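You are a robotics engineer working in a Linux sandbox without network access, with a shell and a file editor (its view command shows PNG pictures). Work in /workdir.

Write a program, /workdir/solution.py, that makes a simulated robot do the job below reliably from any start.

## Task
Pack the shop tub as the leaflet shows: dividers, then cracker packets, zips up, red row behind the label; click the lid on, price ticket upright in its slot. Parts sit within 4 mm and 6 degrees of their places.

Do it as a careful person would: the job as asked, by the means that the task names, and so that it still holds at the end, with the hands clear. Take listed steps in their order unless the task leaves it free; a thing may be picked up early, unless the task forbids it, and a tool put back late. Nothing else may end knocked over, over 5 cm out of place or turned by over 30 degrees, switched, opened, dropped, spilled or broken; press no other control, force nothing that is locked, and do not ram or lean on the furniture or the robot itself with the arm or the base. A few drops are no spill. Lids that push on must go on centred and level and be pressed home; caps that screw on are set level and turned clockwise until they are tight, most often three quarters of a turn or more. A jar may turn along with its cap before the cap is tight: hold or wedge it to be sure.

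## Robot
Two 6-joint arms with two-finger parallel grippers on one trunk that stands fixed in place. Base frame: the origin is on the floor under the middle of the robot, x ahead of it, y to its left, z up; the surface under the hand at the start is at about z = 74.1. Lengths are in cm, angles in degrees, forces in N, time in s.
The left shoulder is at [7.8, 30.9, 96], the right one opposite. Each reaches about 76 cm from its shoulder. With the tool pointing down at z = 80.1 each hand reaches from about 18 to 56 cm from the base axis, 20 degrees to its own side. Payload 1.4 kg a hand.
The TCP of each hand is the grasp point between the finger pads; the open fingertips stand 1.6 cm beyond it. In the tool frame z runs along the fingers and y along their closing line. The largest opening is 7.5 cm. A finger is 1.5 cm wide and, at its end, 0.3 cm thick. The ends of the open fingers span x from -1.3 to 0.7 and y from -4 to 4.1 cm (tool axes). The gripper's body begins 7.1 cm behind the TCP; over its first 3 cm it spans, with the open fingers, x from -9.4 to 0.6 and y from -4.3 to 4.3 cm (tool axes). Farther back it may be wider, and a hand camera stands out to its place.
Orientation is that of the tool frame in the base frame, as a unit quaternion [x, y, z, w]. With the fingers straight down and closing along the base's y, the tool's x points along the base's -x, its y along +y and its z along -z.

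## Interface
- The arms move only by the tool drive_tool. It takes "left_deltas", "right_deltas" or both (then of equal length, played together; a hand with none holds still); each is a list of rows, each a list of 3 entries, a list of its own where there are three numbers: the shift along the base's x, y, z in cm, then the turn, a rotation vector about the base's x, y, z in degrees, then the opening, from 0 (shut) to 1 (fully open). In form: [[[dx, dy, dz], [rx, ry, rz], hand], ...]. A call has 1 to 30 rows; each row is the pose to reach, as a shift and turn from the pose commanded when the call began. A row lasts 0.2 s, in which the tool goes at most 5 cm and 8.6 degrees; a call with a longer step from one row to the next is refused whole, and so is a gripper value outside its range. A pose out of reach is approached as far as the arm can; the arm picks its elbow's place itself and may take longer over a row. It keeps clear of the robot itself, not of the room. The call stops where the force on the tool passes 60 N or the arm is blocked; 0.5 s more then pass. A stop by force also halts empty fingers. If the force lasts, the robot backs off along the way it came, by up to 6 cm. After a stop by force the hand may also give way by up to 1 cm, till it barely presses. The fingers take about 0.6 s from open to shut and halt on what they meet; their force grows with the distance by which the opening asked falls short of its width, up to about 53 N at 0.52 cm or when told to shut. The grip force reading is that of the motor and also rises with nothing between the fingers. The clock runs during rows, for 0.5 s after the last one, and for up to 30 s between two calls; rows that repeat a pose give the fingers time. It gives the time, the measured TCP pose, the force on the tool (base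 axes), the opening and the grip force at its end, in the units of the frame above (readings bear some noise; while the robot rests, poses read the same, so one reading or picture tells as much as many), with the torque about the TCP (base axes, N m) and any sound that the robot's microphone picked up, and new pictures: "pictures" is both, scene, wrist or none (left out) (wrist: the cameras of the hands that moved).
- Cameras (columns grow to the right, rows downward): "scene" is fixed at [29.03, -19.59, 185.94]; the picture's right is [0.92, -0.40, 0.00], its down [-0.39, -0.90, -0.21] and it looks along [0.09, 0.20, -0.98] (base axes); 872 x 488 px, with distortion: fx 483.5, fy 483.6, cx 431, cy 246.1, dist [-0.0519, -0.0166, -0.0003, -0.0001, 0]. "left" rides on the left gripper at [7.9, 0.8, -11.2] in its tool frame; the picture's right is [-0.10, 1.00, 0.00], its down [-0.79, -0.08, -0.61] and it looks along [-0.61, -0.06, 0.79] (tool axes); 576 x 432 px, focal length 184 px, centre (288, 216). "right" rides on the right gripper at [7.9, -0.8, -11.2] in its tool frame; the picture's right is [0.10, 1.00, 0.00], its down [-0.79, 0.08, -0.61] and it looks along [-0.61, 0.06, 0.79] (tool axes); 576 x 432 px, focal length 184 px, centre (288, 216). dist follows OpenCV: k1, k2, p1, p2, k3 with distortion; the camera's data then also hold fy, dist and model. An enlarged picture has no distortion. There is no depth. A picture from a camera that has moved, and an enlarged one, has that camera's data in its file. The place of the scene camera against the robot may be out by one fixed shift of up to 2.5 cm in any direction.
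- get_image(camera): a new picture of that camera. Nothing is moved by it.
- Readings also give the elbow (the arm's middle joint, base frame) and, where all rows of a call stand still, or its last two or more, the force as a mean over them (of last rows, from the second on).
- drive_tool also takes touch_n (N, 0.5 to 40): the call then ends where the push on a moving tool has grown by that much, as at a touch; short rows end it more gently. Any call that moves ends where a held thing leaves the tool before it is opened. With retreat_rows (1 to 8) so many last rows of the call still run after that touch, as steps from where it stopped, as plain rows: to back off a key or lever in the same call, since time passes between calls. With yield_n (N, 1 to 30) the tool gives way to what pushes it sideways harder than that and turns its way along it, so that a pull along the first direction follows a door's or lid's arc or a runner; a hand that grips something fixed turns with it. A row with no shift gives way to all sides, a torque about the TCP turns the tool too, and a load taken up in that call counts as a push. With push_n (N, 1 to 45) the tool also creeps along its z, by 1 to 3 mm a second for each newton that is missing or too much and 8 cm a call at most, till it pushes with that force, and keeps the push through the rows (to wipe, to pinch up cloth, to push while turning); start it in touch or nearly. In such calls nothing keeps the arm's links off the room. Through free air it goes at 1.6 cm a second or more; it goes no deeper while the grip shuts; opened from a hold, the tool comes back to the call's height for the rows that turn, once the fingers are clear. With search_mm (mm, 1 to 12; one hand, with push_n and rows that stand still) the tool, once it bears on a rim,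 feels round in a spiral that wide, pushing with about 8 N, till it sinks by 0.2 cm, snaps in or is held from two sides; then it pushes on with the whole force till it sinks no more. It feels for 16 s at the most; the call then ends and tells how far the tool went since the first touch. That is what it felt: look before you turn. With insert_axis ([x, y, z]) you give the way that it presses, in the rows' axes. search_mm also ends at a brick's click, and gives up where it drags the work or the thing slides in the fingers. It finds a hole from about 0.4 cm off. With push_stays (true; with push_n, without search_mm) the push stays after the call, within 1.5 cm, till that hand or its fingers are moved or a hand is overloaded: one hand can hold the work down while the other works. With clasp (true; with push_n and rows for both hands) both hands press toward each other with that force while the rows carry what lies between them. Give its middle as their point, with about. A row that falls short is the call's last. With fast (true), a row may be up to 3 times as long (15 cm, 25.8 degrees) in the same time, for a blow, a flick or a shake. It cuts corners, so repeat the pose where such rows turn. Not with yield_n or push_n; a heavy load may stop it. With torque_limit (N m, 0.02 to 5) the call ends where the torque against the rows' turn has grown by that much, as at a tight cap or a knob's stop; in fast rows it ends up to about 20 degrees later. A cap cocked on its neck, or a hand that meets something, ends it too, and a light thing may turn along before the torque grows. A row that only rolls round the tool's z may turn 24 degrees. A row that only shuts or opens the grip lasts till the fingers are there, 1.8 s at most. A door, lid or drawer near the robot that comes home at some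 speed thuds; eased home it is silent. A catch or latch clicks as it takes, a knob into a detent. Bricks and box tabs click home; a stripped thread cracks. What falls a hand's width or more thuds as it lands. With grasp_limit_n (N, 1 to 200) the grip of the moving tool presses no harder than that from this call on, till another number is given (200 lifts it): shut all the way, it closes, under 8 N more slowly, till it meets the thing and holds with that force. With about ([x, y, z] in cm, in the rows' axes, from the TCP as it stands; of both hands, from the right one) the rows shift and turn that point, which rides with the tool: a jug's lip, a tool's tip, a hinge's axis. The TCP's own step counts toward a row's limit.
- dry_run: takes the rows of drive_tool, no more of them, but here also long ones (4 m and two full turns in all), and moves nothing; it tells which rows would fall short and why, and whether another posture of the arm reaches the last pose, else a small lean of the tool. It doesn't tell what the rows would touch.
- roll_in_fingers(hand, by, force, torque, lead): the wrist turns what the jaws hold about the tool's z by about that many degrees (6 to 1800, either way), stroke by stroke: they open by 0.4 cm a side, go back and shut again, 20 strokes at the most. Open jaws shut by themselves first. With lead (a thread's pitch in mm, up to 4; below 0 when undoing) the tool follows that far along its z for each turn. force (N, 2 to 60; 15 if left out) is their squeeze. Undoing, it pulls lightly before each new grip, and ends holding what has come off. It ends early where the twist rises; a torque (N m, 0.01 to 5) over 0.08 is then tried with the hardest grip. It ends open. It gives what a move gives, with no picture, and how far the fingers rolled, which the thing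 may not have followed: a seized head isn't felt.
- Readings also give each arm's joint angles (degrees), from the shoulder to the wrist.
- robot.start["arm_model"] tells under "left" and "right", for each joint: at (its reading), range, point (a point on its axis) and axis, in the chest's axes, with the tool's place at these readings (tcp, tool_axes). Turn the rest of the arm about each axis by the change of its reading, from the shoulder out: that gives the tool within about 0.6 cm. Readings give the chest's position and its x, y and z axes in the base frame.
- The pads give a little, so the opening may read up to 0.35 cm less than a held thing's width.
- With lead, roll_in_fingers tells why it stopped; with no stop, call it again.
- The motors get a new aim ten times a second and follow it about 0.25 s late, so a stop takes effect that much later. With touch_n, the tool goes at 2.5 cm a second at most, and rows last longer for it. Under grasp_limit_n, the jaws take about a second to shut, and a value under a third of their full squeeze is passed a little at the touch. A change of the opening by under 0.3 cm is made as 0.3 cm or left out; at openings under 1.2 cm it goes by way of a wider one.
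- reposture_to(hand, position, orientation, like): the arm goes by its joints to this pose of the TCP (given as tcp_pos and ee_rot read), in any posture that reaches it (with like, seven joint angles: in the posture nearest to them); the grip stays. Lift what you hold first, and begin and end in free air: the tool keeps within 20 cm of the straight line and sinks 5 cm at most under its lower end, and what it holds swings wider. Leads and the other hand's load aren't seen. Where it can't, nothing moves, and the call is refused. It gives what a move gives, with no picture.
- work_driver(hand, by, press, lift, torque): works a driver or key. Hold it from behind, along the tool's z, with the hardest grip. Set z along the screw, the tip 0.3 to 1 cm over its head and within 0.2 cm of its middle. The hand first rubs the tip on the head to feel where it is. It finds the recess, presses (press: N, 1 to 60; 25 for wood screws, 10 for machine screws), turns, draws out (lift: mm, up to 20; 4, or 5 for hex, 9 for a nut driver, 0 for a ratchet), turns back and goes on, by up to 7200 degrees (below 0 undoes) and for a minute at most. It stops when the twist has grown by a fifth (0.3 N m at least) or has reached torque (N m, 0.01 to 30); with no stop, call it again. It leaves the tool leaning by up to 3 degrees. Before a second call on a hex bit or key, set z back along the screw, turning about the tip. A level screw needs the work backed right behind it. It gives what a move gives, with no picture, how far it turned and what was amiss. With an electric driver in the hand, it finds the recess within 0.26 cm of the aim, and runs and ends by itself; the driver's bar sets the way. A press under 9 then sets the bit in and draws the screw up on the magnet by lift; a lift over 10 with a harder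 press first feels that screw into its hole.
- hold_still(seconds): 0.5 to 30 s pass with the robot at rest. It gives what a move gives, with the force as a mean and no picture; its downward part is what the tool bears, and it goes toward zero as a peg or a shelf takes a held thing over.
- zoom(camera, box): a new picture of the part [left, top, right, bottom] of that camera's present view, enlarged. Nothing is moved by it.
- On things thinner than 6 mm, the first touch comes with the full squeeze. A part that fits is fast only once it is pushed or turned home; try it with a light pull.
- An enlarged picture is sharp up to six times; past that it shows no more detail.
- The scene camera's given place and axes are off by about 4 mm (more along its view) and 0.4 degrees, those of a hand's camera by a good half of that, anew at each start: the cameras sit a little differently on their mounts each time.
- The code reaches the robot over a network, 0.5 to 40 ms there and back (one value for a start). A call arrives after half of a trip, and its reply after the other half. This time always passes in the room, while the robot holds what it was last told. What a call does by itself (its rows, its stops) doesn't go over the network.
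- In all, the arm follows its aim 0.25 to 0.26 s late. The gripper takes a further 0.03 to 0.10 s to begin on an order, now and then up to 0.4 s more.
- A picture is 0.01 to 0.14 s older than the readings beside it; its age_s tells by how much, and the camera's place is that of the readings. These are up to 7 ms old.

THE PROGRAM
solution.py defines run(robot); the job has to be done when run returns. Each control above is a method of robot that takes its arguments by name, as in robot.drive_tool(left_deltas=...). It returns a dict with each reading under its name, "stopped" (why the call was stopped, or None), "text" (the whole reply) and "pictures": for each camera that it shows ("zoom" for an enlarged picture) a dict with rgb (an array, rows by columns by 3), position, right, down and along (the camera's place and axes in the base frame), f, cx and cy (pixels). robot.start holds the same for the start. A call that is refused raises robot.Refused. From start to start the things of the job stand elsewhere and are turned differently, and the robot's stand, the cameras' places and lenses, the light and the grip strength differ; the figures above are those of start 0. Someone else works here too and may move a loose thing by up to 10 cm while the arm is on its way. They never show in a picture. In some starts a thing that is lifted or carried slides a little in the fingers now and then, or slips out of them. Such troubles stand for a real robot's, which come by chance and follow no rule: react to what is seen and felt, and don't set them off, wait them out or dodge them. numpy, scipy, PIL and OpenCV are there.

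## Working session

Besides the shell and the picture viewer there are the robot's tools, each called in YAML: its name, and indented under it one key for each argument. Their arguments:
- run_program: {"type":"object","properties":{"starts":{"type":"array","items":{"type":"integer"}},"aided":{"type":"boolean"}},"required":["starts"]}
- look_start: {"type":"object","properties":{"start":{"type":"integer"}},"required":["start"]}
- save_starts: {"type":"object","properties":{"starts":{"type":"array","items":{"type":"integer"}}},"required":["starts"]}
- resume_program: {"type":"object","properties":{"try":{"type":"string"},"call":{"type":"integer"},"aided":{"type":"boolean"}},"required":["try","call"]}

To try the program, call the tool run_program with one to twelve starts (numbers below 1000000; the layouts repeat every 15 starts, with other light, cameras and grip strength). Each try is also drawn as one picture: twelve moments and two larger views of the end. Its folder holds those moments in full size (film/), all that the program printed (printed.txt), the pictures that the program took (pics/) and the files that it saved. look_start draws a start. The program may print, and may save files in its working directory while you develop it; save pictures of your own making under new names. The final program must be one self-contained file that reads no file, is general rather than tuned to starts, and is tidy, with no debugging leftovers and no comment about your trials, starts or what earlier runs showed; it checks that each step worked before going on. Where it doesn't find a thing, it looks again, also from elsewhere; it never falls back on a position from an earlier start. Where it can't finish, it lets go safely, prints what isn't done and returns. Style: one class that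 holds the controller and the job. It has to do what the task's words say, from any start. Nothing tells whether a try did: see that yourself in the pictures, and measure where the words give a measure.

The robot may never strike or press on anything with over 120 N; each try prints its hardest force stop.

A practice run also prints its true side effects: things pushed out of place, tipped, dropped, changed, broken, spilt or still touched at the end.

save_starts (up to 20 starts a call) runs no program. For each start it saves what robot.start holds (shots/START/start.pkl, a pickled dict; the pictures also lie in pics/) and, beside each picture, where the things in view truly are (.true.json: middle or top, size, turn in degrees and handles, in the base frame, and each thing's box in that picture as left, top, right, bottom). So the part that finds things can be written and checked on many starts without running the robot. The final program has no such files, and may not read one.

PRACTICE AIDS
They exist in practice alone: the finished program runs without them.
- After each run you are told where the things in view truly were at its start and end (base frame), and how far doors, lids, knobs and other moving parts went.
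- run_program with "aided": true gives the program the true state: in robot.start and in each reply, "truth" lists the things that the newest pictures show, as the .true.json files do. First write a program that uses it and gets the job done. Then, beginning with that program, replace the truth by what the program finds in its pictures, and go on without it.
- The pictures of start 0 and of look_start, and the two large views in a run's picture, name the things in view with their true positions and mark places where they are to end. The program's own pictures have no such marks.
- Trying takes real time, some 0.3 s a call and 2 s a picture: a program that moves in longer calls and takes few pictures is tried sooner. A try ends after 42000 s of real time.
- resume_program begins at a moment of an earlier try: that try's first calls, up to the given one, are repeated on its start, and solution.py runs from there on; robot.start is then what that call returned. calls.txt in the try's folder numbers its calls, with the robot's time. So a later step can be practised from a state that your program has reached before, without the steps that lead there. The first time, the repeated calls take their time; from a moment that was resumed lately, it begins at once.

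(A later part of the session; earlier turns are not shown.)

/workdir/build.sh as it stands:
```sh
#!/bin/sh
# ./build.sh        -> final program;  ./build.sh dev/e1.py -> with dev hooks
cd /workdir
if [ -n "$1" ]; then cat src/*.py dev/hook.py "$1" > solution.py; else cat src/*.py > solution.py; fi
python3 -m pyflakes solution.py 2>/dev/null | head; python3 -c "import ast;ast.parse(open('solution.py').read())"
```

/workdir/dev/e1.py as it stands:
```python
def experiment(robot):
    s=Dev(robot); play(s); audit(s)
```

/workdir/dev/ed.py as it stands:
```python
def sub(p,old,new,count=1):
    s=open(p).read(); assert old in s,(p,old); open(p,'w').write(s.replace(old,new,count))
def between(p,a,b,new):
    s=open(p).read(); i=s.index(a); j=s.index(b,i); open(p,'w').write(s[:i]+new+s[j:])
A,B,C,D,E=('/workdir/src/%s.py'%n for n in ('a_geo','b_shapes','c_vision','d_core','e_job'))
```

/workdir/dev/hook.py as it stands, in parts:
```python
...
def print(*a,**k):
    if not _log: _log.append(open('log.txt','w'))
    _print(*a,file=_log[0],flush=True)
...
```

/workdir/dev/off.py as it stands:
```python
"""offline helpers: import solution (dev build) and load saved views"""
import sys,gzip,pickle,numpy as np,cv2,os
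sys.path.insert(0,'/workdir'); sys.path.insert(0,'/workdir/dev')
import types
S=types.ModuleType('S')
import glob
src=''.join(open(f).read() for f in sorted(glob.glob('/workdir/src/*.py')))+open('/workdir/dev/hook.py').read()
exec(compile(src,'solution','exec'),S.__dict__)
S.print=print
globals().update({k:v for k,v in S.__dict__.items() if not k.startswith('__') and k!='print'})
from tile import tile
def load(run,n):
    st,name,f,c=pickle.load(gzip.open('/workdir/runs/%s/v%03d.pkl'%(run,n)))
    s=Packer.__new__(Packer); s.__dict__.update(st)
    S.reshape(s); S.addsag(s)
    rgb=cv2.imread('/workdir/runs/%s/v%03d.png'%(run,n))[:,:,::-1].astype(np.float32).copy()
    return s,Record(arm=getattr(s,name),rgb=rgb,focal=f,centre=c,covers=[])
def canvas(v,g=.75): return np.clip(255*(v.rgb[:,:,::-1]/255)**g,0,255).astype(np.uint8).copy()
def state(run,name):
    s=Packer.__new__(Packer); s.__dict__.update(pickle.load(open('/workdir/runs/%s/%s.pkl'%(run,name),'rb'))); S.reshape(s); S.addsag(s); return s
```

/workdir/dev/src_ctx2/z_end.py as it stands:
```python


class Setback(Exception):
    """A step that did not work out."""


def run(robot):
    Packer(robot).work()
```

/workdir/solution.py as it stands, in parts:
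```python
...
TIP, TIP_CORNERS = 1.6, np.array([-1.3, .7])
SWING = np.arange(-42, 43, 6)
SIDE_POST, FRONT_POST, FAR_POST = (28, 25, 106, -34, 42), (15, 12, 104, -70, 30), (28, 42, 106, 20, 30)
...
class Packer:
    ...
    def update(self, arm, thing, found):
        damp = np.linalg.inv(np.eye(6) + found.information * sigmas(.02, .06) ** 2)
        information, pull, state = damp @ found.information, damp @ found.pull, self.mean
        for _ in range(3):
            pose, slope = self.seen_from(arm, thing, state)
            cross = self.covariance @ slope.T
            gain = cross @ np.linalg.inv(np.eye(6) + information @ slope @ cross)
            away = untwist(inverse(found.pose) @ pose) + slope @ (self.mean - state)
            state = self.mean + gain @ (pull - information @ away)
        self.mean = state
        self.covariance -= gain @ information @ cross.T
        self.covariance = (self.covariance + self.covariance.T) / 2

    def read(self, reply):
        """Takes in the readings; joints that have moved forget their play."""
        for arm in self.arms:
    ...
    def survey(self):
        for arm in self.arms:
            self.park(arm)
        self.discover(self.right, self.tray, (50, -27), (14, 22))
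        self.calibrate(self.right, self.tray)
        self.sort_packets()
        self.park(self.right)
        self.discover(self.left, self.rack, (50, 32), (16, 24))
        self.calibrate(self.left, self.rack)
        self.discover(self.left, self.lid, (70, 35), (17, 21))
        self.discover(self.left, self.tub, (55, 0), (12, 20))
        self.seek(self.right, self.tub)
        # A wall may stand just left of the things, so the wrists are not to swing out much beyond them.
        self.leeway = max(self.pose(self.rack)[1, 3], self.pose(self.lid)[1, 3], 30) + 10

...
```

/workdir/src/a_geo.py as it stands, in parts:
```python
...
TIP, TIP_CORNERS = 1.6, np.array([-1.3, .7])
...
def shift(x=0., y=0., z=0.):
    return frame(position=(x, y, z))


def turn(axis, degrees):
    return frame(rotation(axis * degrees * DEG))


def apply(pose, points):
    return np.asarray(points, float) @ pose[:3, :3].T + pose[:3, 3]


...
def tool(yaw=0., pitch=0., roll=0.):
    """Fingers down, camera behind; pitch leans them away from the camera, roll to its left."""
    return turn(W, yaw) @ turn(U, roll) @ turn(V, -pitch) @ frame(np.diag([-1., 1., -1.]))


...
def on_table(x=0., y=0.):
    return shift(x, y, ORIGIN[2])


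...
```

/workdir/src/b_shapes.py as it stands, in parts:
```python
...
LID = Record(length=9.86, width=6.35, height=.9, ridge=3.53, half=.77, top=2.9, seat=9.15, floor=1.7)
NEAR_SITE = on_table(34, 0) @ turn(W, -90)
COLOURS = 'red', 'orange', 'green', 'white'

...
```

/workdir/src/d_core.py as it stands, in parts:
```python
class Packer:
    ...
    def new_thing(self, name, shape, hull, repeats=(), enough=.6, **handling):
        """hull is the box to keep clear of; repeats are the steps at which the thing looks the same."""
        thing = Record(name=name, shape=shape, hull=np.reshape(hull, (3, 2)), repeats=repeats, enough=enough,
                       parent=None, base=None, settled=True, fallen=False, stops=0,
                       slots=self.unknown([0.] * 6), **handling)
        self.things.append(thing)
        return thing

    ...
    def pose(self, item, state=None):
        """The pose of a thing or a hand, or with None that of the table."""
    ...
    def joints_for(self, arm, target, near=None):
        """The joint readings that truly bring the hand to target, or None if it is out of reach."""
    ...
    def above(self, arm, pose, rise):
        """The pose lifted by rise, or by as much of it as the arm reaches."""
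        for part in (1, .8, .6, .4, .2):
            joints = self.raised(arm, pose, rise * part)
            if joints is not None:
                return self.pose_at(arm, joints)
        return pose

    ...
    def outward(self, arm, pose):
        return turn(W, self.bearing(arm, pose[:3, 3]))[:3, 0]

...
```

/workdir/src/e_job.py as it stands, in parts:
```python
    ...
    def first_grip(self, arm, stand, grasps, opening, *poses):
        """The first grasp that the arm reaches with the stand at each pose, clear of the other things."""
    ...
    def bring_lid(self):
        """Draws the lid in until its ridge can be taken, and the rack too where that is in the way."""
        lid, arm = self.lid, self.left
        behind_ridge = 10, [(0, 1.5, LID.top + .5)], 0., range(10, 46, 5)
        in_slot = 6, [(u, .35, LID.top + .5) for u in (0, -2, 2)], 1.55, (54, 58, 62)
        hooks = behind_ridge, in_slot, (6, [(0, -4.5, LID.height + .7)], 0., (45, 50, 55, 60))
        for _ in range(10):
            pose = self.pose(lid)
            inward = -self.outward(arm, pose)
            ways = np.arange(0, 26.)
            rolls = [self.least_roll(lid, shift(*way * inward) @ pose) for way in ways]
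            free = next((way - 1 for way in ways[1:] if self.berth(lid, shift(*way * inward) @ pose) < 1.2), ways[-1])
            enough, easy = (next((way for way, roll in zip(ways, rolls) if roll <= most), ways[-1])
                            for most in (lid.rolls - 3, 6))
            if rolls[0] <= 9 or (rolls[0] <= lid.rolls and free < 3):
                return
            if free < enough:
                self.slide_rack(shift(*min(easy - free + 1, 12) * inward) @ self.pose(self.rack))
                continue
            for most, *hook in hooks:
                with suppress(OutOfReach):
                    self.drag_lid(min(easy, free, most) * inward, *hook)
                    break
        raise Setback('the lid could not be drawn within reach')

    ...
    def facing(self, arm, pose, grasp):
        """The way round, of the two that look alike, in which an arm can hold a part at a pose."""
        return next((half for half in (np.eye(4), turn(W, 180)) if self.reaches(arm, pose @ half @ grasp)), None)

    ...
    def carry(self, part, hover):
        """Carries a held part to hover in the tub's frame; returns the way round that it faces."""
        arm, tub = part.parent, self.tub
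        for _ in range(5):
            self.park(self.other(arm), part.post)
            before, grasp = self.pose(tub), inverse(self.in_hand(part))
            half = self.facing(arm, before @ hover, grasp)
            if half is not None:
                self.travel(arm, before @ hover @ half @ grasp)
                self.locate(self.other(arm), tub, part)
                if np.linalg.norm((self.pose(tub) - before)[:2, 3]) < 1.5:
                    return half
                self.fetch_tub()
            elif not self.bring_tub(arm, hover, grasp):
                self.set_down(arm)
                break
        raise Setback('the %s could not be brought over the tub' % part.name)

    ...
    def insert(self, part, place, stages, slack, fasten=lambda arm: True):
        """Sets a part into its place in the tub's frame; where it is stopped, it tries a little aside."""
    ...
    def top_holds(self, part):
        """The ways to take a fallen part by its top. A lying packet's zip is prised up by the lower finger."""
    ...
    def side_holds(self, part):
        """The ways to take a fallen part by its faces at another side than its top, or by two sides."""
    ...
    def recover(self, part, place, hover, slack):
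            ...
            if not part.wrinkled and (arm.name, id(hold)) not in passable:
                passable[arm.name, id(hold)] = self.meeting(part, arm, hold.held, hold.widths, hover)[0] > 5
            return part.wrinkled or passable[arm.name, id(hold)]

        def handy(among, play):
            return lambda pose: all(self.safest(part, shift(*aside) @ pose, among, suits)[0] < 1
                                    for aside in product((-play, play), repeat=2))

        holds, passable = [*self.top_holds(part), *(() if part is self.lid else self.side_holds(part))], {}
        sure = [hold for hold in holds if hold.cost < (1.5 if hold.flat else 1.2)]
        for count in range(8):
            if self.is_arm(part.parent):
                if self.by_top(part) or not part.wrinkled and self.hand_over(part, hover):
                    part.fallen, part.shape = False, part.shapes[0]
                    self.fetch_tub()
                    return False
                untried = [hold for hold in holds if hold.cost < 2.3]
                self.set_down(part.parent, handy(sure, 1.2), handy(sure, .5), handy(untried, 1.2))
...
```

```bash
cd /workdir; python3 - <<'E'
import sys; sys.path.insert(0,'dev')
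from ed import *
sub(B,"NEAR_SITE = on_table(34, 0) @ turn(W, -90)\n","NEAR_SITE, NOWHERE = on_table(34, 0) @ turn(W, -90), on_table(-100, 0)\n")
sub(E,"""        hooks = behind_ridge, in_slot, (6, [(0, -4.5, LID.height + .7)], 0., (45, 50, 55, 60))
""","""        on_top = 6, [(0, -4.5, LID.height + .7)], 0., (45, 50, 55, 60)
        on_rim = 5, [(u, -5.5, LID.height + .5) for u in (0, -4, 4, -8, 8)], 0., (60, 66)
""")
sub(E,"for most, *hook in hooks:","for most, *hook in (behind_ridge, in_slot, on_top, on_rim):")
sub(E,"half = self.facing(arm, before @ hover, grasp)","half = self.facing(arm, shift(.3) @ before @ hover, grasp)")
sub(E,"""        holds, passable = [*self.top_holds(part), *(() if part is self.lid else self.side_holds(part))], {}
""","""        part.holds = part.holds or [*self.top_holds(part), *(() if part is self.lid else self.side_holds(part))]
        holds, passable = part.holds, {}
""")
sub(D,"fallen=False, stops=0,","fallen=False, stops=0, holds=(),")
E
cat > dev/t.py <<'E'
import sys; sys.path.insert(0,'/workdir/dev')
from off import *
s=state('158_start219','fail20'); arm=s.left; lid=s.lid; P=s.pose(lid)
spots,opening,tilts=[(u, -5.5, LID.height + .5) for u in (0, -4, 4, -8, 8)], 0., (60, 66)
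grasps = [shift(*spot) @ tool(flip, pitch, out * tilt) @ shift(0, -out * opening / 2, -TIP) for tilt in tilts
                  for spot in spots for pitch in (15, 25, 5, 35) for flip, out in ((0, 1), (180, -1))]
for d in (0,.5,1,2,3):
    Q=shift(*-d*s.outward(arm,P))@P
    g=s.first_grip(arm,lid,grasps,0.,Q)
    print(d,None if g is None else (apply(g,TIP*W),g[:3,2],s.above(arm,Q@g,4)[:3,3]-(Q@g)[:3,3],s.joints_for(arm,Q@g)))
E
python3 dev/t.py; ./build.sh; python3 dev/lint.py; cat src/z_end.py
```

```text
0 (array([ 4. , -5.5,  1.4]), array([-0.42,  0.78, -0.45]), array([-0.,  0.,  4.]), array([ 12.78,  90.71,  31.04,  -2.75, 109.68,  87.21]))
0.5 (array([ 4. , -5.5,  1.4]), array([ 0.26,  0.84, -0.48]), array([-0.,  0.,  4.]), array([  8.7 ,  90.17,  30.72,   1.72,  66.45, -95.2 ]))
1 (array([ 0. , -5.5,  1.4]), array([-0.42,  0.78, -0.45]), array([-0.,  0.,  4.]), array([  8.84,  88.46,  35.92,  -5.98, 106.19,  85.25]))
2 (array([ 0. , -5.5,  1.4]), array([ 0.26,  0.84, -0.48]), array([-0.,  0.,  4.]), array([  4.7 ,  86.88,  37.33,  -0.58,  63.06, -97.62]))
3 (array([ 0. , -5.5,  1.4]), array([ 0.26,  0.84, -0.48]), array([-0.,  0.,  4.]), array([  4.64,  82.5 ,  46.63,  -5.56,  62.96, -97.68]))
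once ['run', '__init__']
row unused {'self'}
vantage unused {'self'}
bearing unused {'self'}
height unused {'self'}
laid_flat unused {'self'}
top_holds unused {'self'}
side_holds unused {'self'}
by_top unused {'self'}
undefined {'exact', 'trouble', 'pace', 'wait'}
2094 lines


class Setback(Exception):
    """A step that did not work out."""


class OutOfReach(Setback):
    """A thing stands where the hand cannot take it."""


class Slipped(Setback):
    """A thing has left the fingers."""


def run(robot):
    Packer(robot).work()
```

```bash
cd /workdir; python3 - <<'E'
import sys; sys.path.insert(0,'dev')
from ed import *
sub(D,"""        self.covariance = (self.covariance + self.covariance.T) / 2
""","""        self.covariance = (self.covariance + self.covariance.T) / 2
        if thing is self.rack or thing is self.lid:
            self.leeway = max(self.leeway, self.pose(thing)[1, 3] + LEEWAY)
""")
sub(E,"self.pose(self.lid)[1, 3], 30) + 10","self.pose(self.lid)[1, 3], 30) + LEEWAY")
sub(A,"SWING = np.arange(-42, 43, 6)","SWING, LEEWAY = np.arange(-42, 43, 6), 10")
E
./build.sh; awk 'length>120' solution.py; cp solution.py final_162.py; diff final_155.py final_162.py; rm -rf runs/15[89]_*/v[0-9]* runs/15[89]_*/o[0-9]* runs/158_*/hunt[0-9]* runs/16[01]_*/v[0-9]* runs/159_*/pics runs/16[01]_*/pics; du -sh .
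```

```text
26,27c26,27
< SWING = np.arange(-42, 43, 6)
< SIDE_POST, FRONT_POST, FAR_POST = (28, 25, 106, -34, 42), (15, 12, 104, -70, 30), (28, 47, 106, 20, 30)
---
> SWING, LEEWAY = np.arange(-42, 43, 6), 10
> SIDE_POST, FRONT_POST, FAR_POST = (28, 25, 106, -34, 42), (15, 12, 104, -70, 30), (28, 42, 106, 20, 30)
170c170
< NEAR_SITE = on_table(34, 0) @ turn(W, -90)
---
> NEAR_SITE, NOWHERE = on_table(34, 0) @ turn(W, -90), on_table(-100, 0)
638c638
<         self.things, self.heard = [], ''
---
>         self.things, self.heard, self.leeway = [], '', np.inf
679c679
<                        parent=None, base=None, settled=True, fallen=False, stops=0,
---
>                        parent=None, base=None, settled=True, fallen=False, stops=0, holds=(),
746a747,748
>         if thing is self.rack or thing is self.lid:
>             self.leeway = max(self.leeway, self.pose(thing)[1, 3] + LEEWAY)
918a921,922
>         if apply(target, -17 * W)[1] > self.leeway:
>             return None
1134c1138
<             self.assume_standing(thing, shift(-100, 0))
---
>             self.assume_standing(thing, NOWHERE)
1232a1237,1238
>         # A wall may stand just left of the things, so the wrists are not to swing out much beyond them.
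>         self.leeway = max(self.pose(self.rack)[1, 3], self.pose(self.lid)[1, 3], 30) + LEEWAY
1350a1357,1367
>     def bring_tub(self, arm, hover, grasp):
>         """Slides the tub toward a hand until that can hold a part at hover with ease; tells whether there is room."""
>         for back, aside in sorted(product((0, 1.5, 3), range(0, 13, 2)), key=np.linalg.norm):
>             site = shift(-back, aside * arm.side) @ NEAR_SITE
>             if (self.facing(arm, shift(*3.2 * self.outward(arm, site)) @ site @ hover, grasp) is not None
>                     and self.berth(self.tub, site) > 1):
>                 self.site = site
>                 self.fetch_tub()
>                 return True
>         return False
> 
1409c1426,1427
<         hooks = behind_ridge, in_slot, (6, [(0, -4.5, LID.height + .7)], 0., (45, 50, 55, 60))
---
>         on_top = 6, [(0, -4.5, LID.height + .7)], 0., (45, 50, 55, 60)
>         on_rim = 5, [(u, -5.5, LID.height + .5) for u in (0, -4, 4, -8, 8)], 0., (60, 66)
1423c1441
<             for most, *hook in hooks:
---
>             for most, *hook in (behind_ridge, in_slot, on_top, on_rim):
1475a1494,1496
>         farthest = shift(z=part.hull[2, 1] + part.bite) @ tool(0, 25)
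>         if self.facing(arm, shift(1.) @ self.pose(self.tub) @ hover, farthest) is None:
>             self.bring_tub(arm, hover, farthest)
1520c1541
<         for _ in range(4):
---
>         for _ in range(5):
1523,1526c1544,1545
<             half = self.facing(arm, before @ hover, grasp)
<             if half is None:
<                 self.site = NEAR_SITE
<             else:
---
>             half = self.facing(arm, shift(.3) @ before @ hover, grasp)
>             if half is not None:
1528,1531c1547,1553
<             self.locate(self.other(arm), tub, part)
<             if half is not None and np.linalg.norm((self.pose(tub) - before)[:2, 3]) < 1.5:
<                 return half
<             self.fetch_tub()
---
>                 self.locate(self.other(arm), tub, part)
>                 if np.linalg.norm((self.pose(tub) - before)[:2, 3]) < 1.5:
>                     return half
>                 self.fetch_tub()
>             elif not self.bring_tub(arm, hover, grasp):
>                 self.set_down(arm)
>                 break
1585,1586c1607,1611
<         part.fallen, part.shape, part.source = True, part.shapes[1], self.pose(part)
<         self.assume_standing(part, shift(-100, 0))
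---
>         """Notes that a part has fallen, and as its source where it was last known."""
>         part.fallen, part.shape = True, part.shapes[1]
>         if self.pose(part)[0, 3] > NOWHERE[0, 3] / 2:
>             part.source = self.pose(part)
>         self.assume_standing(part, NOWHERE)
1628c1653
<                 self.assume_standing(part, shift(-100, 0))
---
>                 self.assume_standing(part, NOWHERE)
1641c1666
<         """The ways to take a fallen part by its top. A lying packet's zip is first raised on the lower finger."""
---
>         """The ways to take a fallen part by its top. A lying packet's zip is prised up by the lower finger."""
1652c1677
<                 edge, hinge = shift(z=height) @ turn(U, side * roll), shift(0, side * half, .7)
---
>                 edge = shift(z=height) @ turn(U, side * roll)
1654,1656c1679,1680
<                 arc = [hinge @ turn(U, side * angle) @ inverse(hinge) @ edge for angle in np.linspace(0, roll - 16, 4)]
<                 prise = [shift(*(step - edge)[:3, 3] - .8 * side * edge[:3, 1]) @ grasp for step in arc]
<                 yield hold(grasp=grasp, opening=2., prise=prise, cost=cost + more)
---
>                 under = edge @ shift(0, -1.3 * side, part.bite - .35) @ tool(flip, pitch)
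>                 yield hold(grasp=grasp, opening=2., prise=[under, shift(0, -4.5 * side, -.7) @ under], cost=cost + more)
1807c1831,1833
<             self.glide(arm, *(pose @ step for step in hold.prise), pace=.4)
---
>             for step in hold.prise:
>                 self.glide(arm, pose @ step, pace=.5)
>                 self.set_grip(arm, 0, grasp_limit_n=GENTLE)
1878,1879c1904,1924
<     def set_down(self, arm, handy=lambda pose: True):
<         """Lays what a hand holds on a free spot of the table, if possible so that it lies handy there."""
---
>     def free_spots(self, arm, part):
>         """The poses in which a hand may let go of a part on the table, the upright and roomy ones first."""
>         probes, held = self.probes(arm, arm.width + 1.5), self.in_hand(part)
>         axis, body, options = np.abs(held[2, :3]).argmax(), apply(held, box_points(part.hull)), []
>         level = frame(Rotation.align_vectors([W], [held[:3, axis] * np.sign(held[2, axis])])[0].as_matrix())
>         level = tool(roll=0 if axis == 1 or self.by_top(part) else 35) @ level  # on its edge, it is to tip over
>         leans = (0, 20) if part.wrinkled and axis == 1 else (0,)
>         for x, y, yaw, lean in product((32, 40, 46, 49, 52), range(-18, 23, 4), range(0, 360, 30), leans):
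>             across = np.cross(self.outward(arm, shift(x, y)), W)
>             hand = frame(rotation(across * lean * DEG)) @ turn(W, yaw) @ level
>             pose = on_table(x, y) @ shift(z=-apply(hand, probes)[:, 2].min()) @ hand
>             if self.reaches(arm, pose, pose @ shift(z=-5)):
>                 room = min(self.room(apply(pose, body)).min(), 4) + x / 20 - lean / 10
>                 options.append((min(self.room(apply(pose, probes)).min(), 1.5), room, pose))
>         if not options:
>             raise OutOfReach('the %s cannot be set down' % part.name)
>         options.sort(key=lambda option: option[:2], reverse=True)
>         return [pose for clearance, _, pose in options if clearance == options[0][0]]
> 
>     def set_down(self, arm, *wishes):
>         """Lays what a hand holds on a free spot of the table, so that its pose meets the first wish that it can."""
1883,1894c1928,1929
<         probes, held = self.probes(arm, arm.width + 1.5), self.in_hand(part)
<         axis = np.abs(held[2, :3]).argmax()
<         level = frame(Rotation.align_vectors([W], [held[:3, axis] * np.sign(held[2, axis])])[0].as_matrix())
<         hand = tool(roll=0 if axis == 1 or self.by_top(part) else 35) @ level  # on its edge, it is to tip over
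<         hand = shift(z=-apply(hand, probes)[:, 2].min()) @ hand
<         body = apply(held, box_points(part.hull))
<         targets = [on_table(x, y) @ turn(W, yaw) @ hand
<                    for yaw, x, y in product(range(0, 360, 30), (32, 40, 48), range(-18, 25, 6))]
<         targets = [pose for pose in targets if self.reaches(arm, pose, pose @ shift(z=-5))] or targets
<         targets = [pose for pose in targets if self.room(apply(pose, probes)).min() > 1.5] or targets
<         targets.sort(key=lambda pose: -min(self.room(apply(pose, body)).min(), 4) - pose[0, 3] / 20)
<         target = next((pose for pose in targets if handy(self.laid_flat(part, pose @ held))), targets[0])
---
>         spots, held = self.free_spots(arm, part), self.in_hand(part)
>         target = next((pose for wish in wishes for pose in spots if wish(self.laid_flat(part, pose @ held))), spots[0])
1912,1914c1947,1949
<         def handy(pose):
<             return all(self.safest(part, shift(*aside) @ pose, sure, suits)[0] < 1
<                        for aside in product((-1.2, 1.2), repeat=2))
---
>         def handy(among, play):
>             return lambda pose: all(self.safest(part, shift(*aside) @ pose, among, suits)[0] < 1
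>                                     for aside in product((-play, play), repeat=2))
1916c1951,1952
<         holds, passable = [*self.top_holds(part), *(() if part is self.lid else self.side_holds(part))], {}
---
>         part.holds = part.holds or [*self.top_holds(part), *(() if part is self.lid else self.side_holds(part))]
>         holds, passable = part.holds, {}
1924c1960,1961
<                 self.set_down(part.parent, handy)
---
>                 untried = [hold for hold in holds if hold.cost < 2.3]
>                 self.set_down(part.parent, handy(sure, 1.2), handy(sure, .5), handy(untried, 1.2))
4.8G	.
```

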